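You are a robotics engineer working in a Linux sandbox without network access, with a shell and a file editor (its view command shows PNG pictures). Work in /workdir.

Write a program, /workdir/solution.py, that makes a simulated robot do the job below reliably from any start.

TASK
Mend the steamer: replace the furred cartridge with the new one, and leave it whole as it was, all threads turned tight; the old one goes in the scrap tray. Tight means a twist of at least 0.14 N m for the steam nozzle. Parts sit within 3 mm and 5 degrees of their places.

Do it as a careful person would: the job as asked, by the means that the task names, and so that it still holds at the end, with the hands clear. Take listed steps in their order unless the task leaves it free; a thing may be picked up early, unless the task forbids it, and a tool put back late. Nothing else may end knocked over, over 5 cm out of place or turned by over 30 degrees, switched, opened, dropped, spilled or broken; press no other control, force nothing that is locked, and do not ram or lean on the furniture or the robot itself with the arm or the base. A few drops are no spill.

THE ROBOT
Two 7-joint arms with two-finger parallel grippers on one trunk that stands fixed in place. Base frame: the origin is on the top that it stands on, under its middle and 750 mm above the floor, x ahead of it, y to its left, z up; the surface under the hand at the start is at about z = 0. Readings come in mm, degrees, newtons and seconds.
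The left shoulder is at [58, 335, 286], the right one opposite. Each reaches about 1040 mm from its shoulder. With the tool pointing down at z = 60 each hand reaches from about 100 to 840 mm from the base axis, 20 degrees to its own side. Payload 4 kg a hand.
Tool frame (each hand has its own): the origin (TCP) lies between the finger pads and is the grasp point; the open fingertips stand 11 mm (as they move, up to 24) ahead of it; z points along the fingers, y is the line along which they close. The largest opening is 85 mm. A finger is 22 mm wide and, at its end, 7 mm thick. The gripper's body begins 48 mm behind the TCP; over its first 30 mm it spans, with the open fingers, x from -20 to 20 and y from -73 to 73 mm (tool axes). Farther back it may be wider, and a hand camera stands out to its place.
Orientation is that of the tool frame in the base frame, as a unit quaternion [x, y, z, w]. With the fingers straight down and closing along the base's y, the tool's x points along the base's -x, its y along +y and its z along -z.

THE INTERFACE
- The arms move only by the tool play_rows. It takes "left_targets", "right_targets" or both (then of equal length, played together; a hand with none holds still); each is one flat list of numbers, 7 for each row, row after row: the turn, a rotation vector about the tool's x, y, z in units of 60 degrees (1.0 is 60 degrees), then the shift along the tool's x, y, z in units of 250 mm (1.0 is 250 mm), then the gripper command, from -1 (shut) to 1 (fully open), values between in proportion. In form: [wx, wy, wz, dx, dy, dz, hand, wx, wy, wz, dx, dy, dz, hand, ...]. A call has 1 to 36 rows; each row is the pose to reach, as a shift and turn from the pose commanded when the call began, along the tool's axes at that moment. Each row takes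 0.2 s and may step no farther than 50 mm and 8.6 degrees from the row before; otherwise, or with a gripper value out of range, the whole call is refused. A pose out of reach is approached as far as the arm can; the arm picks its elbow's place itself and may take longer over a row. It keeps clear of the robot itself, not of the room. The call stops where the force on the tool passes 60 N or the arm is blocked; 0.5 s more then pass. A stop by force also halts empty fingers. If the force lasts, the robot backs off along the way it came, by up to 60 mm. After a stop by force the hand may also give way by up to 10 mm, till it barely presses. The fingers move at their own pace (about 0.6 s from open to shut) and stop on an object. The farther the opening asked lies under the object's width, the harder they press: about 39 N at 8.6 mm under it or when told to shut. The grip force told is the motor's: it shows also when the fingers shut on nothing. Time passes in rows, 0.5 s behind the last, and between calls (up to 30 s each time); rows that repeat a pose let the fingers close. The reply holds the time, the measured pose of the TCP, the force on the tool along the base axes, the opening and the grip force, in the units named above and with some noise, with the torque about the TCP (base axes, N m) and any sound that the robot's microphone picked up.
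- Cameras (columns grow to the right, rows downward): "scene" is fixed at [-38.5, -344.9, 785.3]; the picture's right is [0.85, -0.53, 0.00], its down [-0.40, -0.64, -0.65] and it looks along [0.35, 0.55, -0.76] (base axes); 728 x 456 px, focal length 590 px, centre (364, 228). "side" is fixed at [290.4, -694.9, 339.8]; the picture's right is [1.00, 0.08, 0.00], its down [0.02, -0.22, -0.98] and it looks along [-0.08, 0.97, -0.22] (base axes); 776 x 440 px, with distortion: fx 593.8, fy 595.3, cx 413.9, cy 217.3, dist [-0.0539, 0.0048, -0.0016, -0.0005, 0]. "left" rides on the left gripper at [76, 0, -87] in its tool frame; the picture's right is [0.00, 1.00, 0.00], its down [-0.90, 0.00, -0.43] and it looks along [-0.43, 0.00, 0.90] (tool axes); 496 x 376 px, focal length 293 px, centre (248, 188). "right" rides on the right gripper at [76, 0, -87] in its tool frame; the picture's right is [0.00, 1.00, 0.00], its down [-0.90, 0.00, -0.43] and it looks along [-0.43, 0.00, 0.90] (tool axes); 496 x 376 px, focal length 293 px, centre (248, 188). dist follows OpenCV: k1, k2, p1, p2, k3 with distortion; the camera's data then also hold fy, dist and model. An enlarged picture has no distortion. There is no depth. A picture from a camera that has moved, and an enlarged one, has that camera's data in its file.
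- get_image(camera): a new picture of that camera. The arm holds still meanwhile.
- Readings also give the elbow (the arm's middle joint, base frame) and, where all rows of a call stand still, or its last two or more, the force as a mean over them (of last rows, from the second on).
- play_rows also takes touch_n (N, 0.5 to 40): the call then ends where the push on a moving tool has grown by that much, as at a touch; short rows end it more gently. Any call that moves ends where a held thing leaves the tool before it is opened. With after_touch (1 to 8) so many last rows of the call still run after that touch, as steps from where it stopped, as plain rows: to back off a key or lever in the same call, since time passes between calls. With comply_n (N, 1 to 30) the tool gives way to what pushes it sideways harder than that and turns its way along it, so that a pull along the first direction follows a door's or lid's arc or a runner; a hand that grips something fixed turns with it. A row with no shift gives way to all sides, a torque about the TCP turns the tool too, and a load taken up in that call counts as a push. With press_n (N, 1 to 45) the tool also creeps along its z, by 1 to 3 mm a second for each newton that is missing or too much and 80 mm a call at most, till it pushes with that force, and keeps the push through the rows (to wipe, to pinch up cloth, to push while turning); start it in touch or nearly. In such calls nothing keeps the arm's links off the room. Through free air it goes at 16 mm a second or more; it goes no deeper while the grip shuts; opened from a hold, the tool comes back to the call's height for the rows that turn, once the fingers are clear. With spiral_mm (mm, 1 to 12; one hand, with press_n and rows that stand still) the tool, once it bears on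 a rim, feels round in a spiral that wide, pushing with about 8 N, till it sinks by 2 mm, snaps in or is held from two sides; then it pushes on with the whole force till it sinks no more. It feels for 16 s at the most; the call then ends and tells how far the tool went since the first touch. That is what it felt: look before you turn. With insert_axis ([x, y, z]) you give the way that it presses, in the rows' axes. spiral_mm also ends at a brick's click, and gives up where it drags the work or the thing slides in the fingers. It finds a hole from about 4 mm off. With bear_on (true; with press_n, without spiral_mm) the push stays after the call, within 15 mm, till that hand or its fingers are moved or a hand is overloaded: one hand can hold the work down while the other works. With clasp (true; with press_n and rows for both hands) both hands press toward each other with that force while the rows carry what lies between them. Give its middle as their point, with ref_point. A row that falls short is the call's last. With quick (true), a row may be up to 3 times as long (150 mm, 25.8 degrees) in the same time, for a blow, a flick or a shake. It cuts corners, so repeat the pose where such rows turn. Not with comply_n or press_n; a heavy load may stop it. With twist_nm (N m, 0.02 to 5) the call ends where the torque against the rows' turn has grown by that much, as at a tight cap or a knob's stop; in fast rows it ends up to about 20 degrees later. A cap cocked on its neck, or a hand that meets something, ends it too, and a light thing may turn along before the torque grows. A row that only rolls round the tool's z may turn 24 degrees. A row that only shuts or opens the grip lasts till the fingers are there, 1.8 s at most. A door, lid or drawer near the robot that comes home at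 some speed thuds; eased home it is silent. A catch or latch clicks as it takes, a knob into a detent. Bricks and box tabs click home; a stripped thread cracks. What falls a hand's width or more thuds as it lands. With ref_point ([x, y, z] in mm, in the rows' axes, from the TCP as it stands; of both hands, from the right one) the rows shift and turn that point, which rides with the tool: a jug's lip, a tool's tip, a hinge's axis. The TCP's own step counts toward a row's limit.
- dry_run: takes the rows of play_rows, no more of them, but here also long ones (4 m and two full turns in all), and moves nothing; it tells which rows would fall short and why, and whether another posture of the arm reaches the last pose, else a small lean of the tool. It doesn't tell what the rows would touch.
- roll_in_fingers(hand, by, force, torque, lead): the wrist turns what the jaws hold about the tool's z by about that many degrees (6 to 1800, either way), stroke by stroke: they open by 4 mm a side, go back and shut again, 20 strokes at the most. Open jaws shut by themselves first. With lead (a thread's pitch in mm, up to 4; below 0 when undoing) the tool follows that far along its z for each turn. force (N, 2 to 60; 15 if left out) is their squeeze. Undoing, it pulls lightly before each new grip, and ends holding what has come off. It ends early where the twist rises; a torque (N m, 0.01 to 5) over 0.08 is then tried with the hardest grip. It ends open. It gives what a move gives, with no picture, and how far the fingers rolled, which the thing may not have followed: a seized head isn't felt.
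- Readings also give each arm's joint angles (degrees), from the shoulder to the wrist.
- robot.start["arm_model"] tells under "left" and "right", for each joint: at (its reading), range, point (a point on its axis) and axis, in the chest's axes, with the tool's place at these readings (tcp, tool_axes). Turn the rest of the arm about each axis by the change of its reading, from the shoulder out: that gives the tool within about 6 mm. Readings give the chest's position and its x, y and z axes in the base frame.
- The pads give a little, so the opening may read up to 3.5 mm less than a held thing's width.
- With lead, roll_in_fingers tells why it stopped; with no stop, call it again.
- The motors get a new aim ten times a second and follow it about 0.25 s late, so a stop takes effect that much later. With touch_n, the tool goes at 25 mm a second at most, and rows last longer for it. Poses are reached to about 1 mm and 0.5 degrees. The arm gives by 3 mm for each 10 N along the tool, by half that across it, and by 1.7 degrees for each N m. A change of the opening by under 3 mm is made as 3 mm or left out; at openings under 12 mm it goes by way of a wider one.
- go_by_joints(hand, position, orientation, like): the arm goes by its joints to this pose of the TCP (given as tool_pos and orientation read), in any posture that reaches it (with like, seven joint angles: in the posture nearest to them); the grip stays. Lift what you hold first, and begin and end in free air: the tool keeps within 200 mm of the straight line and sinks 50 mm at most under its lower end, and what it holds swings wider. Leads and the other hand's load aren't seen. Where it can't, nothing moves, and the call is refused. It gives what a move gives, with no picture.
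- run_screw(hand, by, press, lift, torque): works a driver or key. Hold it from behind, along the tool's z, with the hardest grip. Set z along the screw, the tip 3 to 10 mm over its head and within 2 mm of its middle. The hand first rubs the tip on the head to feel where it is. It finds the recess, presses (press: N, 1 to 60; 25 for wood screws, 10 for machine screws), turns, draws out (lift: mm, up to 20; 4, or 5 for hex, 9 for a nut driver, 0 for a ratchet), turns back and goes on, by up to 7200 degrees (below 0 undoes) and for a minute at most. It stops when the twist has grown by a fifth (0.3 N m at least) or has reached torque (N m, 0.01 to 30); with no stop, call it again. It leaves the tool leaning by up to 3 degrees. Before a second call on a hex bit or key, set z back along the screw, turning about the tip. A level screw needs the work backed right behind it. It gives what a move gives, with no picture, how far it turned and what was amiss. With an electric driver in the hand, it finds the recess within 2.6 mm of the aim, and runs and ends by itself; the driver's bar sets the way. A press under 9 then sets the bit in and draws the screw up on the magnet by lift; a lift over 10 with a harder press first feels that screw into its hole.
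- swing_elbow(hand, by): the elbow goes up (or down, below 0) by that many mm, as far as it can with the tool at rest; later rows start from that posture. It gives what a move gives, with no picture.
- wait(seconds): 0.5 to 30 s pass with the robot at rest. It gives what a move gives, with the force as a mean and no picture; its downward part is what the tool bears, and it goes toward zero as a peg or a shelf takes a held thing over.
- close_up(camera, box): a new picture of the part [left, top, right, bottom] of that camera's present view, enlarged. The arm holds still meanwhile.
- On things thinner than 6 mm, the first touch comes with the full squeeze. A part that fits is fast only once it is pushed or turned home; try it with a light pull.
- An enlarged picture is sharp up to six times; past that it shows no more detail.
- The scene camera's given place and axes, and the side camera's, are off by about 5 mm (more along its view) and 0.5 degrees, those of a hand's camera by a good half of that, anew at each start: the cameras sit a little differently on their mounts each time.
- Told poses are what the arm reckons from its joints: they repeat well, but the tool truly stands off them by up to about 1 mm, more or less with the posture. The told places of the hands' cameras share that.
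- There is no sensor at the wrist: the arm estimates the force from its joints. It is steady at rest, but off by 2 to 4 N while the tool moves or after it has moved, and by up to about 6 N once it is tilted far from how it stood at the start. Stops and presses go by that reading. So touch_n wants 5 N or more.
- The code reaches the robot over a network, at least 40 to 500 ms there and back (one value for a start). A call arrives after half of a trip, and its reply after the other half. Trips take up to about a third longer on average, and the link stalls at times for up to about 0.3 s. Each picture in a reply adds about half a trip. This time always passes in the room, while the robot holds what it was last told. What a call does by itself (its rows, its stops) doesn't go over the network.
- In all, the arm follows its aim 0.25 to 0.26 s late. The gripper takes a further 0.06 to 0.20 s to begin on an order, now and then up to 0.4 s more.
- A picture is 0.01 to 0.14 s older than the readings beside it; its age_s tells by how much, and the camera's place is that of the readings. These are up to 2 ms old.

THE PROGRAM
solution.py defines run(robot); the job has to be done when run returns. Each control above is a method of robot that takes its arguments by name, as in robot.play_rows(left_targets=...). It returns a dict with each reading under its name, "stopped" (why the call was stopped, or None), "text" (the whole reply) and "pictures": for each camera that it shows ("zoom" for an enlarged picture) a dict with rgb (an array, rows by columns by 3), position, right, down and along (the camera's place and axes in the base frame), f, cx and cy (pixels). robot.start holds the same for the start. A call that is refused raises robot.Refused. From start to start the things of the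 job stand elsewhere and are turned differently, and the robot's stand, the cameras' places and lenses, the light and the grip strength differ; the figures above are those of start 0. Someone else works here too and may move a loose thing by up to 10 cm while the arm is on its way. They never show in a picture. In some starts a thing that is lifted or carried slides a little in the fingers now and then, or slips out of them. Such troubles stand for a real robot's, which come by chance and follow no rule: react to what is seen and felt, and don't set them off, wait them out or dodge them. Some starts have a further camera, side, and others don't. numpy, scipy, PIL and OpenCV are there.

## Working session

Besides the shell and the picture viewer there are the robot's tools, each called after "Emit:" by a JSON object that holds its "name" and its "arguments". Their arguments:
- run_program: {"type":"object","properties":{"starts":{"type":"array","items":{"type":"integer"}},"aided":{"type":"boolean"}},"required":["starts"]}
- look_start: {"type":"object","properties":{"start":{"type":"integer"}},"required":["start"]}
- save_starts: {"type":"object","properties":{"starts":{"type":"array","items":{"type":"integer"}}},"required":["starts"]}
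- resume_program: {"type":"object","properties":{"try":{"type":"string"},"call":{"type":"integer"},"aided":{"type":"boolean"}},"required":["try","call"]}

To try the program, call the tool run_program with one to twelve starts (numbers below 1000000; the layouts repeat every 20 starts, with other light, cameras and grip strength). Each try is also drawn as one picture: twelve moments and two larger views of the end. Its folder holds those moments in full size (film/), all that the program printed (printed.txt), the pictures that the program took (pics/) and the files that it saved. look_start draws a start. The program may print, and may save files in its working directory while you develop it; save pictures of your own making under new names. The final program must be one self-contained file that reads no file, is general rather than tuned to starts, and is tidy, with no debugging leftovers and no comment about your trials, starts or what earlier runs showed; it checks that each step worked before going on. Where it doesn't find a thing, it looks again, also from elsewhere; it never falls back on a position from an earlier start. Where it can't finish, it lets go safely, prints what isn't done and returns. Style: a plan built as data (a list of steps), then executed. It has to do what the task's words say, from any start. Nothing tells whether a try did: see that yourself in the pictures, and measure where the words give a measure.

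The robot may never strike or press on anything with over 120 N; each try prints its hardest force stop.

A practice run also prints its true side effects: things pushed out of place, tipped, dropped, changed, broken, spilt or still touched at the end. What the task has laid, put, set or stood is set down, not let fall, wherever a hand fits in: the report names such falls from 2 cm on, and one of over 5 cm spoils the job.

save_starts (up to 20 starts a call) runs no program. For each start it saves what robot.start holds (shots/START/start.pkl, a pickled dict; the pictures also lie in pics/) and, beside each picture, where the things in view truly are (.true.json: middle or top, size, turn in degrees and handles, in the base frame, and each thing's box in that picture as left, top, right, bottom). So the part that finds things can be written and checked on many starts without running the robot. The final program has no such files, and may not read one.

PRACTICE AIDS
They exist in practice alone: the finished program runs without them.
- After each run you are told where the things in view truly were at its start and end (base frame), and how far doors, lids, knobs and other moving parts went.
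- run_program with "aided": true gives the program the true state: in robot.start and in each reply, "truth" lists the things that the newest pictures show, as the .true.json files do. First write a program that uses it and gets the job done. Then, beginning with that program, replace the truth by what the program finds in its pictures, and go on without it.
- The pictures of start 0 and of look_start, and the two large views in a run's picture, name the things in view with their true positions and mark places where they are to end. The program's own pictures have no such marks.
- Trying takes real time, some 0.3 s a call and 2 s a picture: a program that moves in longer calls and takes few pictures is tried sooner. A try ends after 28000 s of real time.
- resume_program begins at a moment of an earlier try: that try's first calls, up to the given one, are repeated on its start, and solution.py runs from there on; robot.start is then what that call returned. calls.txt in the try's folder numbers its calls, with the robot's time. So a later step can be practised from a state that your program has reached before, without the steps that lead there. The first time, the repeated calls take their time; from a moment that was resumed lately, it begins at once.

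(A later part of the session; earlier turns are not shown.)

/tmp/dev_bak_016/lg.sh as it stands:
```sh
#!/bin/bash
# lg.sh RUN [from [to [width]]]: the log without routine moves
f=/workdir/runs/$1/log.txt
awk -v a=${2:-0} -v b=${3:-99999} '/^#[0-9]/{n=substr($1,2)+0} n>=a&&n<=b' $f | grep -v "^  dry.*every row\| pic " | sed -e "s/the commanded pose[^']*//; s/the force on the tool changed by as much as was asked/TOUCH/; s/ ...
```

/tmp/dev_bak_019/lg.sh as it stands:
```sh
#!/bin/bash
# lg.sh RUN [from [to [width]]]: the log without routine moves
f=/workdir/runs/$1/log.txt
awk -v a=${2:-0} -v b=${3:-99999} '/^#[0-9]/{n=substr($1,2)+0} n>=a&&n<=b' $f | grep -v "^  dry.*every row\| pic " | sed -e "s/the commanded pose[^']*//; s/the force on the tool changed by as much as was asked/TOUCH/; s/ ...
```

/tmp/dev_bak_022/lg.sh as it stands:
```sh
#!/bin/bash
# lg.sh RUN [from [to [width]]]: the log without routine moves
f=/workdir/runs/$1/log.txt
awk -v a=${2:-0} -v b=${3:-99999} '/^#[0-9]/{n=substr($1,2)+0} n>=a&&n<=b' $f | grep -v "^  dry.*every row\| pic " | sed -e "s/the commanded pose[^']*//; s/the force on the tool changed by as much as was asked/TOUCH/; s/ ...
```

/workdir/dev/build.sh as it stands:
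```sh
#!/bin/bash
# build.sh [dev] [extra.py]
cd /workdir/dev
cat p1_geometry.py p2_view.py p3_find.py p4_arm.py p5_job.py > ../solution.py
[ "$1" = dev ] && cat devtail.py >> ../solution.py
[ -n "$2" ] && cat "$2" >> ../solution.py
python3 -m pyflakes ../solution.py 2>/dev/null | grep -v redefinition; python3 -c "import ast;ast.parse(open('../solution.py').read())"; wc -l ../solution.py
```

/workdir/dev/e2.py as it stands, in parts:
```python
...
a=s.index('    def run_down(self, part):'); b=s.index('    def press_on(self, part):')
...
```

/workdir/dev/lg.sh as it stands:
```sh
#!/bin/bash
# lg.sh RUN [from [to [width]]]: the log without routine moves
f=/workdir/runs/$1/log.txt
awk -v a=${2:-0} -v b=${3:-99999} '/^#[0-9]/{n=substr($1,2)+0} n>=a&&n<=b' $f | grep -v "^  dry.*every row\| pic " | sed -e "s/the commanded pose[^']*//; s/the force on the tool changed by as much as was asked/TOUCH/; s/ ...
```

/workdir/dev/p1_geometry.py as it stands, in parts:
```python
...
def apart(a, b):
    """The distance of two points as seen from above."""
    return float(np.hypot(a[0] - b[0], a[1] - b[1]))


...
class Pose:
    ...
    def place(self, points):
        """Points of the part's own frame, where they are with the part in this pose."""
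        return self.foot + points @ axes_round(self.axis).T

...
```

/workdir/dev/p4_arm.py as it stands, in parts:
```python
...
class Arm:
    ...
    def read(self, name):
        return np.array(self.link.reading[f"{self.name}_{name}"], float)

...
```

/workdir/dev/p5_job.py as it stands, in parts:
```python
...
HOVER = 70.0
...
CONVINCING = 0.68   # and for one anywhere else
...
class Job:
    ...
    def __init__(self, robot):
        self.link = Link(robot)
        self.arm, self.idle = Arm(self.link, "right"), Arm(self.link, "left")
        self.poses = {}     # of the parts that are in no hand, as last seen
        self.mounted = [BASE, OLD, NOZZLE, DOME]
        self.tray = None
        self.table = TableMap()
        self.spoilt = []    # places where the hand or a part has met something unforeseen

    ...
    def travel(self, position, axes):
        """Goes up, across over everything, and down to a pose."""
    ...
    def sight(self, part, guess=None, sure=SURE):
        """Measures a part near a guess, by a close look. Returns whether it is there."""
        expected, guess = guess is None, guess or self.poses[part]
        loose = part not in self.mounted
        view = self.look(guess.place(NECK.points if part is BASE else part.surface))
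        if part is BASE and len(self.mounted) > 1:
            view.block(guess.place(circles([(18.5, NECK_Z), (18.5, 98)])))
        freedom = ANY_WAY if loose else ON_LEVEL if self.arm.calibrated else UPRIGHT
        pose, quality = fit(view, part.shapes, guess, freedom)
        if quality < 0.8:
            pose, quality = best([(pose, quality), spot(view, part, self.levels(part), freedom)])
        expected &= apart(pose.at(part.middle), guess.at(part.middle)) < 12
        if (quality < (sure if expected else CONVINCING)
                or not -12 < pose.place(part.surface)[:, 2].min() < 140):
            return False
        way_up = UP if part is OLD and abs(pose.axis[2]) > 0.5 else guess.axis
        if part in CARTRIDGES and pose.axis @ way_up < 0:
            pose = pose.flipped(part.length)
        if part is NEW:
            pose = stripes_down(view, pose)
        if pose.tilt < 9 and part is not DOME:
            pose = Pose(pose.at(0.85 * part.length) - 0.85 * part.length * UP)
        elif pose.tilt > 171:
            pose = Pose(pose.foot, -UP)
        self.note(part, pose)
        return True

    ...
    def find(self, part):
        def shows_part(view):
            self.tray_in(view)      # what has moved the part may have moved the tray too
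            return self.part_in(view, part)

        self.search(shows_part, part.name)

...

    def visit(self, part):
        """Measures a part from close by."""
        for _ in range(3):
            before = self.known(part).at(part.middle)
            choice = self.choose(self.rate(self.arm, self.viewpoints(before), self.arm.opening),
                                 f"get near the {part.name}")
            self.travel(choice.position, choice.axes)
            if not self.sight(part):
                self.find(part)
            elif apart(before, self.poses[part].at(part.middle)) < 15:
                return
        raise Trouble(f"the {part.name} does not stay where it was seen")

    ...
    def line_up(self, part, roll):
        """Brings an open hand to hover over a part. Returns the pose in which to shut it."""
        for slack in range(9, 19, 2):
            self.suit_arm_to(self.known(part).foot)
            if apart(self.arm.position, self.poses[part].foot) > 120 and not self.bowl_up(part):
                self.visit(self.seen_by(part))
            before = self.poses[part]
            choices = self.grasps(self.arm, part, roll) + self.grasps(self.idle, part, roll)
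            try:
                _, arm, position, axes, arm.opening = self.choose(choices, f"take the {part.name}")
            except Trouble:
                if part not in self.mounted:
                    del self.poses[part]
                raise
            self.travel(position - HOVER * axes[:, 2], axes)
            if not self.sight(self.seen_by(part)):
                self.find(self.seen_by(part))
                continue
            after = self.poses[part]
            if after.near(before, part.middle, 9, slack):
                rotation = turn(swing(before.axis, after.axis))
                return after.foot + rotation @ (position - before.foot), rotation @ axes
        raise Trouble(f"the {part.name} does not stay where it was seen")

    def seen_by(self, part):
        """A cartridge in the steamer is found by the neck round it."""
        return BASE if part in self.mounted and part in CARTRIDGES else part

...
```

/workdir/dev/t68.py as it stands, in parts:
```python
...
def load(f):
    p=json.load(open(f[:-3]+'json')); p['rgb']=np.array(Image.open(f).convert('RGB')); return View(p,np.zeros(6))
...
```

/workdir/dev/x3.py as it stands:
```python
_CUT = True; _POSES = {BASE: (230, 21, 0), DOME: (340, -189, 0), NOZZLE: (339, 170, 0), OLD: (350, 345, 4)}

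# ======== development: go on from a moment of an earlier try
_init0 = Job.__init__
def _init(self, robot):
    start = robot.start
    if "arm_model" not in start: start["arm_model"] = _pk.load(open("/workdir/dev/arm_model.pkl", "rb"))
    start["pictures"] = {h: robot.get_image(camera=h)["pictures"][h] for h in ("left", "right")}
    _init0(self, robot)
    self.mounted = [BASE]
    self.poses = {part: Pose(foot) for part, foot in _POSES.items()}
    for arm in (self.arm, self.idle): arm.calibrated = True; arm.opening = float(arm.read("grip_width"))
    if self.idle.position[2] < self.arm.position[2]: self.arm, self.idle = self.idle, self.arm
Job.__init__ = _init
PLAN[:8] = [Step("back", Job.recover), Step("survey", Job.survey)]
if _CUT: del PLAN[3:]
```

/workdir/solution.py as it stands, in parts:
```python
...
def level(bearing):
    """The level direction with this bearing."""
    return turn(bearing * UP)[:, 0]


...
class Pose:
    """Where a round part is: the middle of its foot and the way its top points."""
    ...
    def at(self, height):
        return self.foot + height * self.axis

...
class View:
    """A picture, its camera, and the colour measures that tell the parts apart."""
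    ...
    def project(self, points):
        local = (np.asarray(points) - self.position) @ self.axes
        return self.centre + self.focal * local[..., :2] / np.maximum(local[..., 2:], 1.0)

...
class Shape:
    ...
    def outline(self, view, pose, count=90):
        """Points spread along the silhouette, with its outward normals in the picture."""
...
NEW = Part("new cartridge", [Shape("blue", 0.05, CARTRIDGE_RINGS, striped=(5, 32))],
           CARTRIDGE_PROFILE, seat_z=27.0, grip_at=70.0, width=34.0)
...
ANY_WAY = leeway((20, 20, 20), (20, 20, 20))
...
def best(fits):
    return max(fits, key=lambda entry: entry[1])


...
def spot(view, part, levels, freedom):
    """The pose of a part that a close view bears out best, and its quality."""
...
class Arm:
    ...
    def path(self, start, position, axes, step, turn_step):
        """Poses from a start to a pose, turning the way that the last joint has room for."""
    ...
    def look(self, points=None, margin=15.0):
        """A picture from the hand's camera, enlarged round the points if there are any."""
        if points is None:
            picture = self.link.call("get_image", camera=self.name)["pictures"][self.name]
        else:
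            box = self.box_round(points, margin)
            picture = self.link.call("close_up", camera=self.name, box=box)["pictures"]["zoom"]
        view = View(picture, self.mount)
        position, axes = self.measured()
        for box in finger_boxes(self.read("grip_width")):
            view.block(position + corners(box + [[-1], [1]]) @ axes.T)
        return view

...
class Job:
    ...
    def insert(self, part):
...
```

Emit:
{"name": "resume_program", "arguments": {"try": "044_start7909", "call": 207, "aided": true}}

```text
start 7909: the program ran to its end; ended at 589 s after 139 calls; force stops 0; side effects: none; picture: runs/045_start7909/film.png
truly, at the start (base frame, mm): cap steamer middle [230.0, 21.0, 36.0], turned -131.0 degrees; new cartridge middle [184.0, 339.0, 43.0], turned 114.0 degrees; steam dome middle [230.0, 21.0, 105.0], turned -131.0 degrees; scrap tray top [356.0, 359.0, 4.0], turned -84.0 degrees; scrap tray middle [356.0, 359.0, 15.0], turned -84.0 degrees; box lid middle [263.0, 608.0, 100.0], turned -88.0 degrees; cartridge board middle [225.0, 320.0, 12.0], turned -76.0 degrees; baseball cap middle [294.0, 605.0, 74.0], its own corners [[165.0, 684.0, 38.0], [165.0, 541.0, 27.0], [373.0, 530.0, 60.0], [370.0, 666.0, 82.0]], 71% lying open; cap steamer leaflet middle [571.0, 150.0, 133.0], turned -86.0 degrees; storage box middle [263.0, 608.0, 50.0], turned -88.0 degrees; baseball cap middle [272.0, 614.0, 49.0], its own corners [[123.0, 680.0, 15.0], [133.0, 530.0, 13.0], [343.0, 538.0, 15.0], [400.0, 707.0, 62.0]], 68% lying open; baseball cap middle [269.0, 614.0, 46.0], its own corners [[133.0, 686.0, 6.0], [139.0, 532.0, 6.0], [347.0, 553.0, 14.0], [348.0, 689.0, 16.0]], 70% lying open; spray bottle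 trigger middle [587.0, -351.0, 225.0], turned to -0.0 degrees (shut 0.0, open 20.0)
truly, at the end (base frame, mm): cap steamer middle [230.0, 21.0, 36.0], turned -131.0 degrees; new cartridge middle [230.0, 20.0, 62.0], turned 2.0 degrees; steam nozzle middle [339.0, 170.0, 26.0], turned -154.0 degrees; steam dome middle [340.0, -189.0, 53.0], turned -131.0 degrees; furred cartridge middle [350.0, 345.0, 39.0], turned -36.0 degrees; scrap tray top [356.0, 359.0, 4.0], turned -84.0 degrees; lid of the empty box middle [495.0, -565.0, 100.0], turned -92.0 degrees; cartridge board middle [225.0, 320.0, 12.0], turned -76.0 degrees; cap steamer leaflet middle [571.0, 150.0, 133.0], turned -86.0 degrees; lint roller middle [215.0, -558.0, 26.0], turned 82.0 degrees; empty storage box middle [495.0, -565.0, 50.0], turned -92.0 degrees; lint roller roll middle [222.0, -507.0, 26.0], turned to 0.0 degrees (shut 0.0, open 360.0); scrap tray middle [356.0, 359.0, 15.0], turned -84.0 degrees; cap brush middle [209.0, -328.0, 16.0], turned -62.0 degrees; spray bottle trigger middle [587.0, -351.0, 225.0], turned to -0.0 degrees (shut 0.0, open 20.0); sponge middle [390.0, -385.0, 16.0]
truly, parts that move: spray bottle trigger turns from 0 (shut) to 20 (open) degrees: -0 at the start, -0 to -0 on the way, -0 at the end; lint roller roll turns from 0 (shut) to 360 (open) degrees: 0 at the start, 0 to 0 on the way, 0 at the end
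push the new cartridge home: there is no way to take the new cartridge
push the new cartridge home: there is no way to take the new cartridge
push the new cartridge home: there is no way to take the new cartridge
push the new cartridge home: there is no way to take the new cartridge
push the new cartridge home: there is no way to take the new cartridge
The steamer is mended.
```

```bash
cd /workdir/dev; ./lg.sh 045_start7909 0 999 260 | grep -v "joint angles\|^left_\|^right_\|^chest" | awk '/===== push/{c++} c>=1' | sed 's/F=\[.*//; s/(1 is at the shoulder)//; s/dry choose>reaches//' | cut -c1-235 | head -70
```

```text
===== push the new cartridge home
 CHOICE get near the new cartridge right -12.4 [ 76.51 -4.44 165. ] opening 56.7 tilt 0
#13 visit>travel r t=387.0 p=[ 77. -5.1 165.4] e=[ 0.49 -0.66 0.4 ] y=-92 l=[-0.16 0.16] 
 SIGHT new cartridge True 11 0.45 0.71 [76.28 -7.37 8.39] tilt=90.2 TRUE c=[76.0, -5.0, 17.0] tilt=90 yaw=-38.0
!!!!! TROUBLE there is no way to take the new cartridge
===== draw back
#15 recover r t=390.5 p=[ 76.5 -5.3 215.2] e=[-0.12 -0.77 0.13] y=-92 l=[-0.16 0.16] 
===== push the new cartridge home
 SIGHT new cartridge False 9 0.41 0.66 TRUE c=[76.0, -5.0, 17.0] tilt=90 yaw=-38.0
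 SIGHT new cartridge False 1 0.29 0.29 TRUE c=[76.0, -5.0, 17.0] tilt=90 yaw=-38.0
#19 search>lookouts r t=395.6 p=[334.8 20.2 414.3] e=[-0.2 0.2 -0.7] y=0 l=[-0.05 22.26] 
 SIGHT new cartridge True 1 0.84 0.84 [75.95 -4.34 12.06] tilt=91.9 TRUE c=[76.0, -5.0, 17.0] tilt=90 yaw=-38.0
 CHOICE get near the new cartridge right -12.7 [ 75.95 -4.34 165. ] opening 56.7 tilt 0
#23 visit>travel r t=400.7 p=[ 75.9 -5.2 164.6] e=[-0.05 -0.86 -0.4 ] y=-92 l=[ 0.16 -0. ] 
 SIGHT new cartridge True 9 0.45 0.69 [76.18 -7.29 8.25] tilt=90.0 TRUE c=[76.0, -5.0, 17.0] tilt=90 yaw=-38.0
!!!!! TROUBLE there is no way to take the new cartridge
===== draw back
#25 recover r t=403.4 p=[ 75.6 -4.5 215.1] e=[-0.34 0. 0.17] y=-92 l=[0.24 0.08] 
===== push the new cartridge home
 SIGHT new cartridge False 1 0.49 0.49 TRUE c=[76.0, -5.0, 17.0] tilt=90 yaw=-38.0
 SIGHT new cartridge False 1 0.19 0.19 TRUE c=[76.0, -5.0, 17.0] tilt=90 yaw=-38.0
 SIGHT new cartridge False 9 0.48 0.66 TRUE c=[76.0, -5.0, 17.0] tilt=90 yaw=-38.0
 SIGHT new cartridge False 1 0.27 0.27 TRUE c=[76.0, -5.0, 17.0] tilt=90 yaw=-38.0
#31 search>lookouts r t=409.3 p=[334.9 20.1 414.9] e=[-0.1 0.1 -0.1] y=0 l=[ 0. 22.01] 
 SIGHT new cartridge True 1 0.9 0.9 [76.68 -4.26 13.62] tilt=91.3 TRUE c=[76.0, -5.0, 17.0] tilt=90 yaw=-38.0
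 CHOICE get near the new cartridge right -12.7 [ 76.68 -4.26 165. ] opening 56.7 tilt 0
#35 visit>travel r t=414.2 p=[ 76.6 -4.3 164.2] e=[-0.08 -0.04 -0.8 ] y=-92 l=[-0. -0.16] 
 SIGHT new cartridge True 11 0.48 0.72 [76.01 -7.44 8.62] tilt=90.3 TRUE c=[76.0, -5.0, 17.0] tilt=90 yaw=-38.0
!!!!! TROUBLE there is no way to take the new cartridge
===== draw back
#37 recover r t=416.9 p=[ 76.8 -4.5 214.6] e=[ 0.16 -0.23 -0.27] y=-92 l=[ 0.08 -0.08] 
===== push the new cartridge home
 SIGHT new cartridge False 1 0.25 0.25 TRUE c=[76.0, -5.0, 17.0] tilt=90 yaw=-38.0
 SIGHT new cartridge False 9 0.41 0.66 TRUE c=[76.0, -5.0, 17.0] tilt=90 yaw=-38.0
#41 search>lookouts r t=422.0 p=[335. 20.4 414.9] e=[ 0. 0.4 -0.1] y=0 l=[ 0.09 21.9 ] 
 SIGHT new cartridge True 1 0.91 0.91 [76.34 -4.44 13.61] tilt=91.4 TRUE c=[76.0, -5.0, 17.0] tilt=90 yaw=-38.0
 CHOICE get near the new cartridge right -12.7 [ 76.34 -4.44 165. ] opening 56.7 tilt 0
#45 visit>travel r t=427.0 p=[ 75.7 -4.7 164.8] e=[-0.64 -0.26 -0.2 ] y=-92 l=[-0.08 0.24] 
 SIGHT new cartridge True 11 0.46 0.7 [76.02 -7.38 8.92] tilt=90.1 TRUE c=[76.0, -5.0, 17.0] tilt=90 yaw=-38.0
!!!!! TROUBLE there is no way to take the new cartridge
===== draw back
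#47 recover r t=429.8 p=[ 76.8 -4.6 215.1] e=[ 0.53 -0.13 0.13] y=-92 l=[0. 0.16] 
===== push the new cartridge home
 SIGHT new cartridge False 9 0.42 0.66 TRUE c=[76.0, -5.0, 17.0] tilt=90 yaw=-38.0
 SIGHT new cartridge False 1 0.28 0.28 TRUE c=[76.0, -5.0, 17.0] tilt=90 yaw=-38.0
#51 search>lookouts r t=435.1 p=[335.2 20.2 415.4] e=[0.2 0.2 0.4] y=0 l=[ 0.09 21.68] 
 SIGHT new cartridge True 1 0.84 0.84 [76.12 -4.37 12.19] tilt=92.2 TRUE c=[76.0, -5.0, 17.0] tilt=90 yaw=-38.0
 CHOICE get near the new cartridge right -12.7 [ 76.12 -4.37 165. ] opening 56.7 tilt 0
#55 visit>travel r t=439.9 p=[ 75.8 -5. 165. ] e=[-0.32 -0.63 0. ] y=-92 l=[-0. -0.16] 
 SIGHT new cartridge True 9 0.45 0.69 [76.08 -7.42 8.24] tilt=90.0 TRUE c=[76.0, -5.0, 17.0] tilt=90 yaw=-38.0
!!!!! TROUBLE there is no way to take the new cartridge
===== draw back
#57 recover r t=442.6 p=[ 75.9 -4.8 215.7] e=[-0.15 -0.33 0.7 ] y=-92 l=[ 0.08 -0.08] 
===== push the new cartridge home
 SIGHT new cartridge False 9 0.3 0.66 TRUE c=[76.0, -5.0, 17.0] tilt=90 yaw=-38.0
#60 search>lookouts r t=447.5 p=[335.1 20.5 414.8] e=[ 0.1 0.5 -0.2] y=0 l=[ 0. 21.79] 
 SIGHT new cartridge True 1 0.88 0.88 [76.54 -4.33 13.18] tilt=91.9 TRUE c=[76.0, -5.0, 17.0] tilt=90 yaw=-38.0
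 CHOICE get near the new cartridge right -12.7 [ 76.54 -4.33 165. ] opening 56.7 tilt 0
#64 visit>travel r t=452.6 p=[ 76.7 -4.9 165. ] e=[ 0.16 -0.57 0. ] y=-92 l=[-0.24 -0.08] 
 SIGHT new cartridge True 11 0.46 0.55 [75.69 -5.88 18.26] tilt=90.4 TRUE c=[76.0, -5.0, 17.0] tilt=90 yaw=-38.0
 CHOICE take the new cartridge right 16.5 [88.58 10.59 30.4 ] opening 56.0 tilt 0
#67 line_up>travel r t=455.6 p=[ 88.1 10.4 147.9] e=[-0.14 0.16 -0.18] y=-128 l=[ 0.41 -0.31] 
#68 travel>feel r t=458.3 p=[88.2 9.3 99.7] e=[-0.04 -0.94 -0.7 ] y=-128 l=[ 0.25 -0.26] 
 SIGHT new cartridge True 1 0.89 0.89 [74.79 -6.19 16.61] tilt=93.1 TRUE c=[76.0, -5.0, 17.0] tilt=90 yaw=-38.0
#70 pick_up>grasp r t=459.6 p=[ 84.6 6.2 100.2] e=[-0.38 -0.49 0.56] y=-129 l=[ 2.48 -1.98] 
#71 grasp>feel r t=463.1 p=[87.3 9.6 29.7] e=[-0.12 -0.11 -0.05] y=-129 l=[ 2.48 -1.99] 
 SIGHT new cartridge True 5 0.67 0.88 [74.97 -5.65 15.89] tilt=91.6 TRUE c=[76.0, -5.0, 17.0] tilt=90 yaw=-38.0
#73 shut_on>grip r t=464.9 p=[87.1 9.6 29.9] e=[-0.3 -0.09 0.16] y=-129 l=[ 2.59 -1.93] 
#74 pick_up>lift r t=467.2 p=[89.2 8.1 45. ] e=[ 1.8 -1.59 -0.74] y=-128 l=[ 2.33 -2.44] 
#75 pick_up>lift r t=470.2 p=[87.5 10. 89.9] e=[0.1 0.31 0.16] y=-128 l=[ 2.38 -2.03] 
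```

```bash
cd /workdir/dev; cat > t75.py <<'EOF'
import sys,pickle; sys.path.insert(0,'/workdir')
from solution import *
np.set_printoptions(precision=1,suppress=True)
st,rec=pickle.load(open('/workdir/runs/045_start7909/rec.pkl','rb'))
Z=[(n,r['pictures']['zoom'],w) for n,(c,kw,r,w) in enumerate(rec) if c=='close_up']
true=Pose(np.array([76,-5,17.])-35*level(-128),level(-128))
ims=[]
for n,p,w in [Z[i] for i in (1,2,4,-14,-13)]:
    v=View(p,np.zeros(6))
    im=np.clip((p['rgb']/255.)**0.6*255,0,255).astype(np.uint8)[...,::-1].copy()
    b=v.measures['blue']; m=cv2.cvtColor(np.clip(128+b*800,0,255).astype(np.uint8),cv2.COLOR_GRAY2BGR)
    q=best([spot(v,NEW,[0,60,27],ANY_WAY)]); print(n,w[-30:],q[1],q[0].at(35) if q[0] else '',np.median(p['rgb'],axis=(0,1)))
    for I in (im,m):
        if q[0]:
            for u in v.project(NEW.shapes[0].outline(v,q[0])[0]): cv2.circle(I,tuple(int(x) for x in u),1,(0,255,255),-1)
    ims.append(cv2.resize(np.vstack([im,m]),(320,486)))
cv2.imwrite('/tmp/a.png',np.hstack(ims))
EOF
python3 t75.py
```

```text
10 k_up>grasp>line_up>visit>sight 0.7121212121212122 [76.3 -7.4  8.4] [80. 74. 81.]
13 earch>shows_part>part_in>sight 0.6567164179104478 [75.8 -7.5  5.5] [81. 75. 82.]
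17 earch>shows_part>part_in>sight 0.8970588235294118 [76.6 -4.4 13.8] [76. 71. 79.]
65 er>pick_up>grasp>line_up>sight 0.9142857142857143 [74.9 -6.1 17. ] [77. 72. 79.]
68 er_steamer>pick_up>grasp>sight 0.8823529411764706 [75.  -5.7 15.9] [68. 63. 69.]
```

View /tmp/a.png

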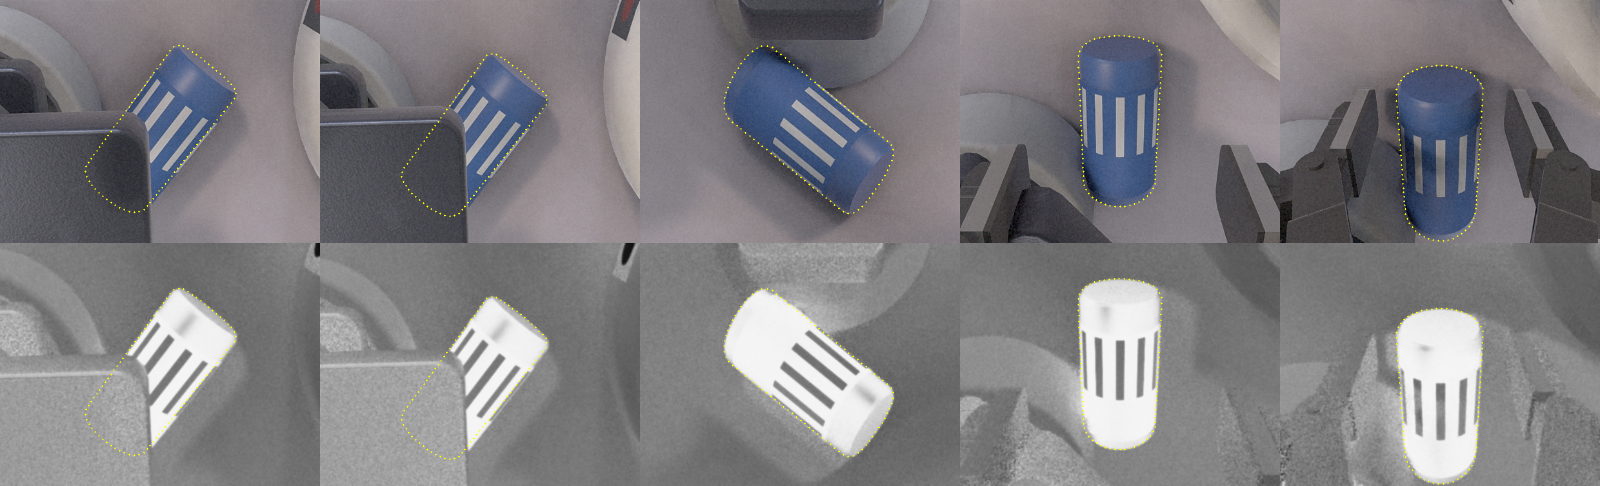

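```bash
cd /workdir/dev; cat > t76.py <<'EOF'
import sys,pickle,json; sys.path.insert(0,'/workdir')
from solution import *
from PIL import Image
st,rec=pickle.load(open('/workdir/runs/045_start7909/rec.pkl','rb'))
P=[r['pictures'][kw['camera']] for c,kw,r,w in rec if c=='get_image']
def load(f):
    p=json.load(open(f[:-3]+'json')); p['rgb']=np.array(Image.open(f).convert('RGB')); return p
sel=[P[2],P[3],load('/workdir/start0/pics/000_scene.png'),load('/workdir/start0/pics/000_side.png')]
ims=[]
for p in sel:
    v=View(p,np.zeros(6)); im=np.clip((p['rgb']/255.)**0.6*255,0,255).astype(np.uint8)[...,::-1].copy()
    k=800/im.shape[1]; im=cv2.resize(im,None,fx=k,fy=k)
    for z in (0,50,100,150,200,300):
        u=v.project(np.array([0,0,z]))*k; cv2.circle(im,tuple(int(x) for x in u),3,(0,255,255),-1); cv2.putText(im,str(z),tuple(int(x)+5 for x in u),0,0.45,(0,255,255),1)
    for x in (-50,50,100):
        u=v.project(np.array([x,0,100]))*k; cv2.circle(im,tuple(int(x) for x in u),3,(0,0,255),-1)
    ims.append(cv2.copyMakeBorder(im,0,610-im.shape[0],0,0,0)[:500])
cv2.imwrite('/tmp/a.png',np.vstack([np.hstack(ims[:2]),np.hstack(ims[2:])]))
EOF
python3 t76.py
```

```text
(no output)
```

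View /tmp/a.png

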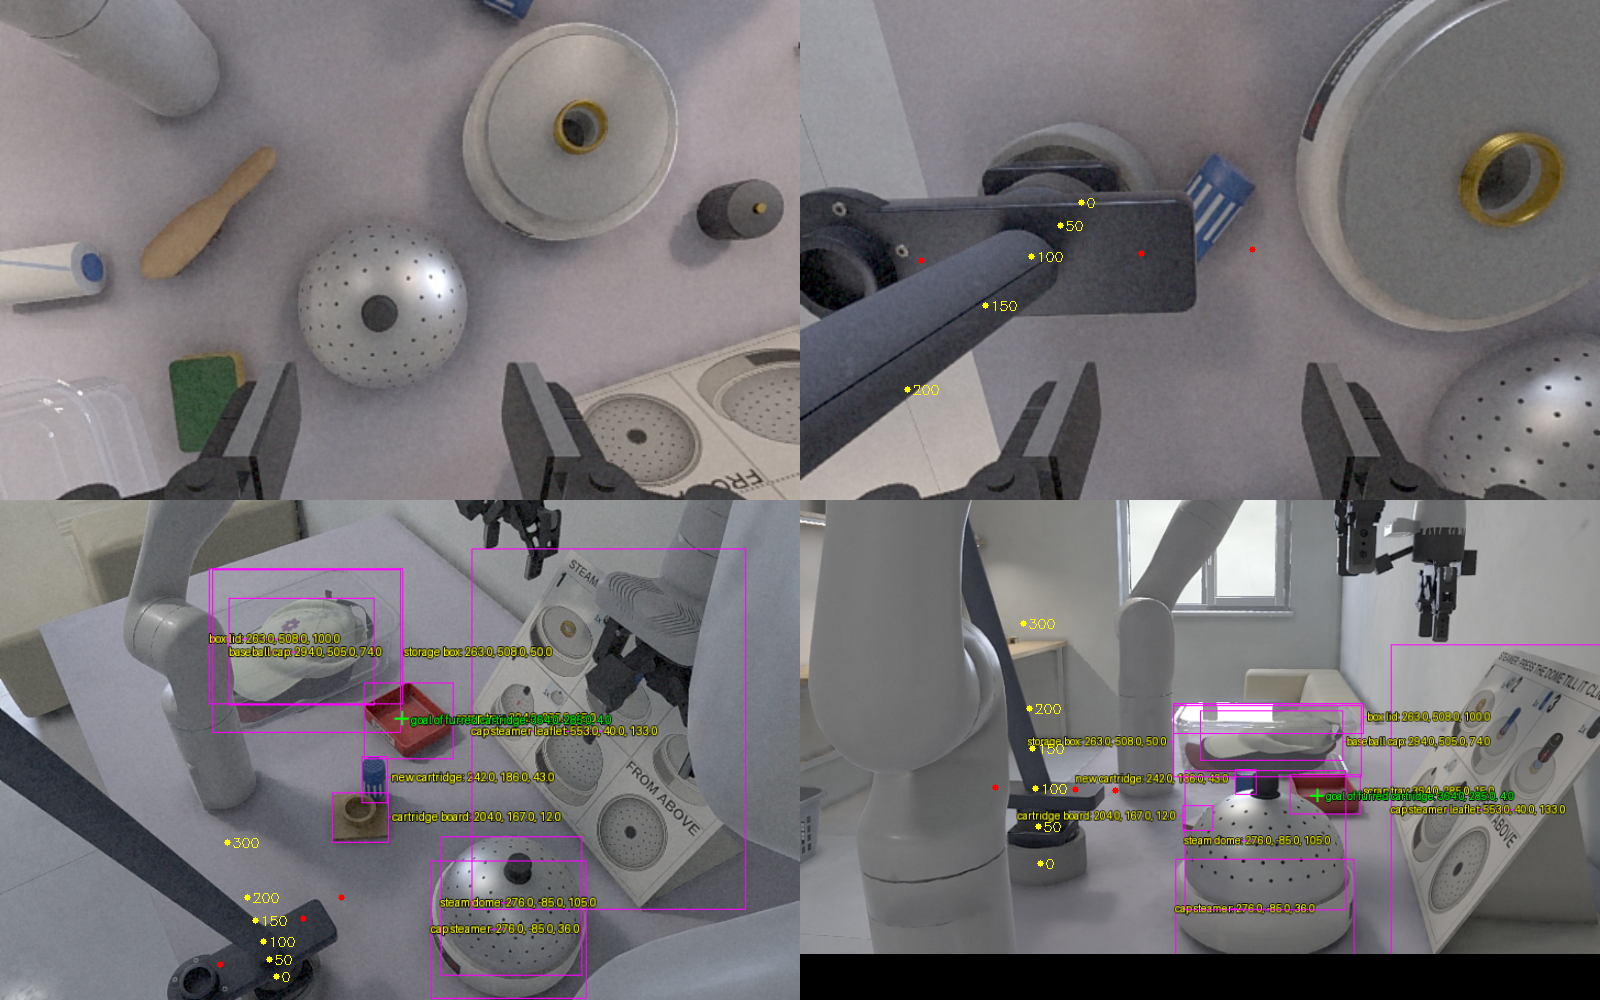

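```bash
cd /workdir/dev; python3 - <<'EOF'
s=open('p5_job.py').read()
def rep(a,b):
    global s
    assert s.count(a)==1,a
    s=s.replace(a,b)
rep('''        if (quality < (sure if expected else CONVINCING)
                or not -12 < pose.place(part.surface)[:, 2].min() < 140):
            return False
''','''        lowest = pose.place(part.surface)[:, 2].min()
        if quality < (sure if expected else CONVINCING) or not -12 < lowest < 140:
            return False
        if loose and lowest < 0:    # an outline taken too narrow seems farther off than it is
            ray = view.position - pose.at(part.middle)
            pose = Pose(pose.foot - lowest * ray / ray[2], pose.axis)
''')
rep('''    def visit(self, part):
''','''    def sight_from(self, position, axes, part):
        """Measures a part from a pose. If it does not show there, finds it and returns False."""
        self.travel(position, axes)
        if self.sight(part):
            return True
        self.spoilt.append((position, axes))
        self.find(part)
        return False

    def visit(self, part):
''')
rep('''            self.travel(choice.position, choice.axes)
            if not self.sight(part):
                self.find(part)
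            elif apart(before, self.poses[part].at(part.middle)) < 15:
                return
''','''            if (self.sight_from(choice.position, choice.axes, part)
                    and apart(before, self.poses[part].at(part.middle)) < 15):
                return
''')
rep('''            before = self.poses[part]
            choices =''','''            before, viewpoint = self.poses[part], (self.arm.position, self.arm.axes)
            choices =''')
rep('''                if part not in self.mounted:
                    del self.poses[part]
                raise
            self.travel(position - HOVER * axes[:, 2], axes)
            if not self.sight(self.seen_by(part)):
                self.find(self.seen_by(part))
                continue
''','''                if part not in self.mounted:
                    self.spoilt.append(viewpoint)
                    del self.poses[part]
                raise
            if not self.sight_from(position - HOVER * axes[:, 2], axes, self.seen_by(part)):
                continue
''')
rep("# places where the hand or a part has met something unforeseen","# poses in which a hand has met something unforeseen, or seen amiss")
open('p5_job.py','w').write(s)
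EOF
./build.sh dev x3.py; awk 'length>100{print FNR}' p5_job.py; grep -n "spoilt" p5_job.py
```

```text
1788 ../solution.py
42:        self.spoilt = []    # poses in which a hand has met something unforeseen, or seen amiss
84:            self.spoilt.append((position, axes))
94:                        and angle_between(axes[:, 1], way[:, 1]) < 25 for place, way in self.spoilt)
258:        self.spoilt.append((position, axes))
354:            touches = sum(apart(position, place) < 80 for place, _ in self.spoilt)
385:                    self.spoilt.append(viewpoint)
405:        self.spoilt.append((position, axes))    # till the grasp has worked
422:        self.spoilt.pop()
544:            self.spoilt.append((position, axes))
558:        for place, _ in self.spoilt:
```

Emit:
{"name": "resume_program", "arguments": {"try": "044_start7909", "call": 207, "aided": true}}

```text
start 7909: the program ran to its end; ended at 587 s after 120 calls; force stops 0; side effects: none; picture: runs/046_start7909/film.png
truly, at the start (base frame, mm): cap steamer middle [230.0, 21.0, 36.0], turned -131.0 degrees; new cartridge middle [184.0, 339.0, 43.0], turned 114.0 degrees; steam dome middle [230.0, 21.0, 105.0], turned -131.0 degrees; scrap tray top [356.0, 359.0, 4.0], turned -84.0 degrees; scrap tray middle [356.0, 359.0, 15.0], turned -84.0 degrees; box lid middle [263.0, 608.0, 100.0], turned -88.0 degrees; cartridge board middle [225.0, 320.0, 12.0], turned -76.0 degrees; baseball cap middle [294.0, 605.0, 74.0], its own corners [[165.0, 684.0, 38.0], [165.0, 541.0, 27.0], [373.0, 530.0, 60.0], [370.0, 666.0, 82.0]], 71% lying open; cap steamer leaflet middle [571.0, 150.0, 133.0], turned -86.0 degrees; storage box middle [263.0, 608.0, 50.0], turned -88.0 degrees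; baseball cap middle [272.0, 614.0, 49.0], its own corners [[123.0, 680.0, 15.0], [133.0, 530.0, 13.0], [343.0, 538.0, 15.0], [400.0, 707.0, 62.0]], 68% lying open; baseball cap middle [269.0, 614.0, 46.0], its own corners [[133.0, 686.0, 6.0], [139.0, 532.0, 6.0], [347.0, 553.0, 14.0], [348.0, 689.0, 16.0]], 70% lying open; spray bottle trigger middle [587.0, -351.0, 225.0], turned to -0.0 degrees (shut 0.0, open 20.0)
truly, at the end (base frame, mm): cap steamer middle [230.0, 21.0, 36.0], turned -131.0 degrees; new cartridge middle [229.0, 21.0, 62.0], turned -131.0 degrees; steam nozzle middle [339.0, 170.0, 26.0], turned -154.0 degrees; steam dome middle [340.0, -189.0, 53.0], turned -131.0 degrees; furred cartridge middle [350.0, 345.0, 39.0], turned -36.0 degrees; box lid middle [263.0, 608.0, 100.0], turned -88.0 degrees; baseball cap middle [294.0, 605.0, 74.0], its own corners [[165.0, 684.0, 38.0], [165.0, 541.0, 27.0], [373.0, 530.0, 60.0], [370.0, 666.0, 82.0]], 71% lying open; cartridge board middle [225.0, 320.0, 12.0], turned -76.0 degrees; storage box middle [263.0, 608.0, 50.0], turned -88.0 degrees; baseball cap middle [272.0, 614.0, 49.0], its own corners [[123.0, 680.0, 15.0], [133.0, 530.0, 13.0], [343.0, 538.0, 15.0], [400.0, 707.0, 62.0]], 68% lying open; baseball cap middle [269.0, 614.0, 46.0], its own corners [[133.0, 686.0, 6.0], [139.0, 532.0, 6.0], [347.0, 553.0, 14.0], [348.0, 689.0, 16.0]], 70% lying open; cap steamer leaflet middle [571.0, 150.0, 133.0], turned -86.0 degrees; scrap tray middle [356.0, 359.0, 15.0], turned -84.0 degrees; cap brush middle [209.0, -328.0, 16.0], turned -62.0 degrees
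truly, parts that move: spray bottle trigger turns from 0 (shut) to 20 (open) degrees: -0 at the start, -0 to -0 on the way, -0 at the end; lint roller roll turns from 0 (shut) to 360 (open) degrees: 0 at the start, 0 to 0 on the way, 0 at the end
push the new cartridge home: there is no way to take the new cartridge
push the new cartridge home: the new cartridge has slipped out of the fingers
The steamer is mended.
```

```bash
cd /workdir/dev; ./lg.sh 046_start7909 0 999 300 | grep -v "joint angles\|^left_\|^right_\|^chest" | awk '/===== push/{c++} c>=1' | sed 's/e=\[[^]]*\]//; s/Tz=[^ ]*//; s/(1 is at the shoulder)//; s/dry choose>reaches//' | cut -c1-200 | head -60
```

```text
===== push the new cartridge home
 CHOICE get near the new cartridge right -12.5 [ 78.1 -4.15 165. ] opening 56.7 tilt 0
#13 sight_from>travel r t=386.3 p=[ 78.5 -3.8 164. ]  y=-93 l=[ 0.07 -0.41] F=[ 0.6 1. -0.8]  w=56.7 q7=-12 
 SIGHT new cartridge True 11 0.46 0.7 [76.02 -4.92 17.17] tilt=89.7 TRUE c=[76.0, -5.0, 17.0] tilt=90 yaw=-38.0
  right hand would fall short: row 4, 5 (row 4: the arm would meet the robot's body; short by 14.0 mm and 0.0 degrees; no clear posture reaches the last
  right hand would fall short: row 4, 5, 6, 7, 8 (row 4: the arm would meet the robot's body; short by 2.0 mm and 12.0 degrees; no clear posture reaches
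#17 change_arms>rest r t=389.7 p=[ 78.2 -3.9 330.2]  y=-93 l=[-0. -0.16] F=[ 1.2 -0.3 -0.7]  w=56.7 q7=-2 
#19 change_arms>rest r t=401.8 p=[ 330.2 -620.3 379.6]  y=133 l=[0.09 0.21] F=[ 2.6 0.9 -2.4]  w=56.7 q7=9 
  left hand would fall short: row 23, 24 (row 23: the arm would meet the robot's body; short by 14.0 mm and 0.0 degrees; no clear posture reaches the la
  left hand would fall short: row 23, 24 (row 23: the arm would meet the robot's body; short by 14.0 mm and 0.0 degrees; no clear posture reaches the la
  right hand would fall short: row 25 (row 25: the arm would meet the robot's body; short by 60.0 mm and 0.0 degrees; no clear posture reaches the last 
  right hand would fall short: row 25 (row 25: the arm would meet the robot's body; short by 51.0 mm and 0.0 degrees; no clear posture reaches the last 
  right hand would fall short: row 24, 25 (row 24: the arm would meet the robot's body; short by 60.0 mm and 0.0 degrees; no clear posture reaches the l
  right hand would fall short: row 23, 24, 25, 26, 27 (row 23: the arm would meet the robot's body; short by 19.0 mm and 9.0 degrees; no clear posture r
  right hand would fall short: row 24, 25 (row 24: joint 4 at its end ; short by 63.0 mm and 1.0 degrees; no clear posture reaches
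  left hand would fall short: row 23 (row 23: the arm would meet the robot's body; short by 50.0 mm and 0.0 degrees; no clear posture reaches the last p
  right hand would fall short: row 24, 25, 26, 27 (row 24: the arm would meet the robot's body; short by 18.0 mm and 2.0 degrees; no clear posture reach
  left hand would fall short: row 23 (row 23: the arm would meet the robot's body; short by 61.0 mm and 0.0 degrees; no clear posture reaches the last p
  left hand would fall short: row 23, 24, 25, 26 (row 23: the arm would meet the robot's body; short by 20.0 mm and 8.0 degrees; no clear posture reache
  left hand would fall short: row 23, 24, 25, 26 (row 23: the arm would meet the robot's body; short by 20.0 mm and 1.0 degrees; no clear posture reache
  left hand would fall short: row 22, 23, 24, 25 (row 22: the arm would meet the robot's body; short by 15.0 mm and 3.0 degrees; no clear posture reache
  left hand would fall short: row 22, 23, 24, 25 (row 22: the arm would meet the robot's body; short by 7.0 mm and 5.0 degrees; no clear posture reaches
!!!!! TROUBLE there is no way to take the new cartridge
===== draw back
===== push the new cartridge home
#36 search>lookouts l t=414.0 p=[334.2 -19.3 416. ]  y=-0 l=[ 0.16 21.9 ] F=[0.2 1.4 1.6]  w=56.7 q7=128 
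 SIGHT new cartridge True 1 0.9 0.9 [76.41 -4.26 19.8 ] tilt=91.4 TRUE c=[76.0, -5.0, 17.0] tilt=90 yaw=-38.0
 CHOICE get near the new cartridge left -12.7 [ 76.41 -4.26 165. ] opening 56.7 tilt 0
#40 sight_from>travel l t=419.0 p=[ 76.6 -4.4 165. ]  y=94 l=[-0.16 -0.01] F=[1.7 1.3 0.9]  w=56.7 q7=-1 
 SIGHT new cartridge True 1 0.88 0.88 [74.61 -5.11 20.37] tilt=86.8 TRUE c=[76.0, -5.0, 17.0] tilt=90 yaw=-38.0
  left hand would fall short: row 8 (row 8: the arm would meet the robot's body; short by 35.0 mm and 0.0 degrees; no clear posture reaches the last pos
#43 change_arms>rest l t=422.2 p=[ 75.9 -3.8 330.4]  y=94 l=[-0.16 -0.01] F=[2. 2.4 1.3]  w=56.7 q7=-1 
#45 change_arms>rest l t=434.4 p=[330.3 620.2 379. ]  y=-133 l=[ 0.05 -0.11] F=[1.8 0.5 2.7]  w=56.7 q7=15 
#46 go_by_joints time_s: 438.0
  right hand would fall short: row 23 (row 23: the arm would meet the robot's body; short by 12.0 mm and 0.0 degrees; another posture of the arm reaches
 CHOICE take the new cartridge left 51.9 [87.65 12.15 31.19] opening 56.0 tilt 3
#50 sight_from>travel l t=451.1 p=[ 91.8 15.2 146.9]  y=53 l=[-2.41 2. ] F=[1.6 1.4 1.1]  w=56.7 q7=17 
#51 travel>feel l t=453.8 p=[ 91.5 15.2 100.2]  y=53 l=[-2.41 2. ] F=[1.8 1. 1.4]  w=56.7 q7=9 {'touch_n': 10.0} 
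 SIGHT new cartridge True 1 0.65 0.65 [74.63 -5.07 20.35] tilt=86.1 TRUE c=[76.0, -5.0, 17.0] tilt=90 yaw=-38.0
#53 pick_up>grasp l t=455.1 p=[ 91.8 16.6 100.3]  y=51 l=[-2.84 2.2 ] F=[2.2 1.2 0.9]  w=56.7 q7=11 
#54 grasp>feel l t=458.8 p=[89.8 12.7 30. ]  y=51 l=[-2.84 2.2 ] F=[1.9 1.6 1.1]  w=56.7 q7=-2 {'touch_n': 10.0} 
 SIGHT new cartridge True 7 0.6 0.6 [73.69 -5.79 22.54] tilt=89.1 TRUE c=[76.0, -5.0, 17.0] tilt=90 yaw=-38.0
#56 shut_on>grip l t=460.6 p=[89.9 12.4 30.3]  y=51 l=[-2.84 2.2 ] F=[2. 1.7 0.9]  w=33.5 q7=-2 
#57 pick_up>lift l t=462.9 p=[90.9 12.1 44.8]  y=52 l=[-2.8 1.57] F=[ 5.9 -0.2 -4.6]  w=33.5 q7=-0 
#58 pick_up>lift l t=466.1 p=[87.3 13. 92.1]  y=51 l=[-3.05 2.09] F=[1.3 0.4 0.2]  w=33.5 q7=9 
#59 lift>rise l t=468.0 p=[ 87.7 12.4 152.8]  y=51 l=[-3.05 2.09] F=[0.7 1.1 1.1]  w=0.0 q7=18 ['heard: thud', 'row5: the held thing left the tool; ']
!!!!! TROUBLE the new cartridge has slipped out of the fingers
===== draw back
#60 recover>grip l t=469.5 p=[ 87.6 12.6 152.5]  y=51 l=[-3.04 2.09] F=[0.7 1.1 1.1]  w=56.4 q7=18 
#61 recover l t=471.2 p=[ 89.6 15.2 203.2]  y=51 l=[-3.2 2.15] F=[0.3 1.8 1.4]  w=56.4 q7=27 
===== push the new cartridge home
 SIGHT new cartridge False 1 0.0 0.0 TRUE c=[93.0, 24.0, 35.0] tilt=180 yaw=17.0
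 SIGHT new cartridge True 11 0.69 0.69 [91.41 23.35 38.35] tilt=0.0 TRUE c=[93.0, 24.0, 35.0] tilt=180 yaw=17.0
 CHOICE take the new cartridge left -13.2 [91.41 23.35 73.35] opening 56.0 tilt 0
#66 sight_from>travel l t=476.4 p=[ 91.3 23.8 148.4]  y=142 l=[0.29 0.14] F=[2.1 1.1 1.8]  w=56.4 q7=-60 
#67 travel>feel l t=477.5 p=[ 91.5 23.3 143.3]  y=141 l=[0.29 0.14] F=[0.8 0.4 2.4]  w=56.4 q7=-61 {'touch_n': 10.0} 
 SIGHT new cartridge True 1 1.0 1.0 [93.06 22.9 39.38] tilt=180.0 TRUE c=[93.0, 24.0, 35.0] tilt=180 yaw=17.0
 CHOICE take the new cartridge left -8.5 [99.06 22.9 64.77] opening 56.0 tilt 30
#70 travel>rise l t=480.6 p=[ 90.8 22.9 150.6]  y=141 l=[0.15 0.07] F=[1.9 0.8 0.4]  w=56.4 q7=-60 
#72 sight_from>travel l t=486.4 p=[134.2 23.2 150.2]  y=-0 l=[ 0.03 30.02] F=[2.4 2.4 1.1]  w=56.4 q7=78 
```

```bash
cd /workdir/dev; mkdir -p bak046; cp p1_geometry.py p2_view.py p3_find.py p4_arm.py p5_job.py bak046/; ./build.sh; awk 'length>100{print FNR}' ../solution.py; tail -5 ../solution.py; cp ../solution.py /tmp/solution_clean_047.py
```

```text
1692 ../solution.py
        else:
            attempt("let go", job.give_up)
            print("Not done:", "; ".join(left.name for left in PLAN[number:]))
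            return
    print("The steamer is mended.")
```

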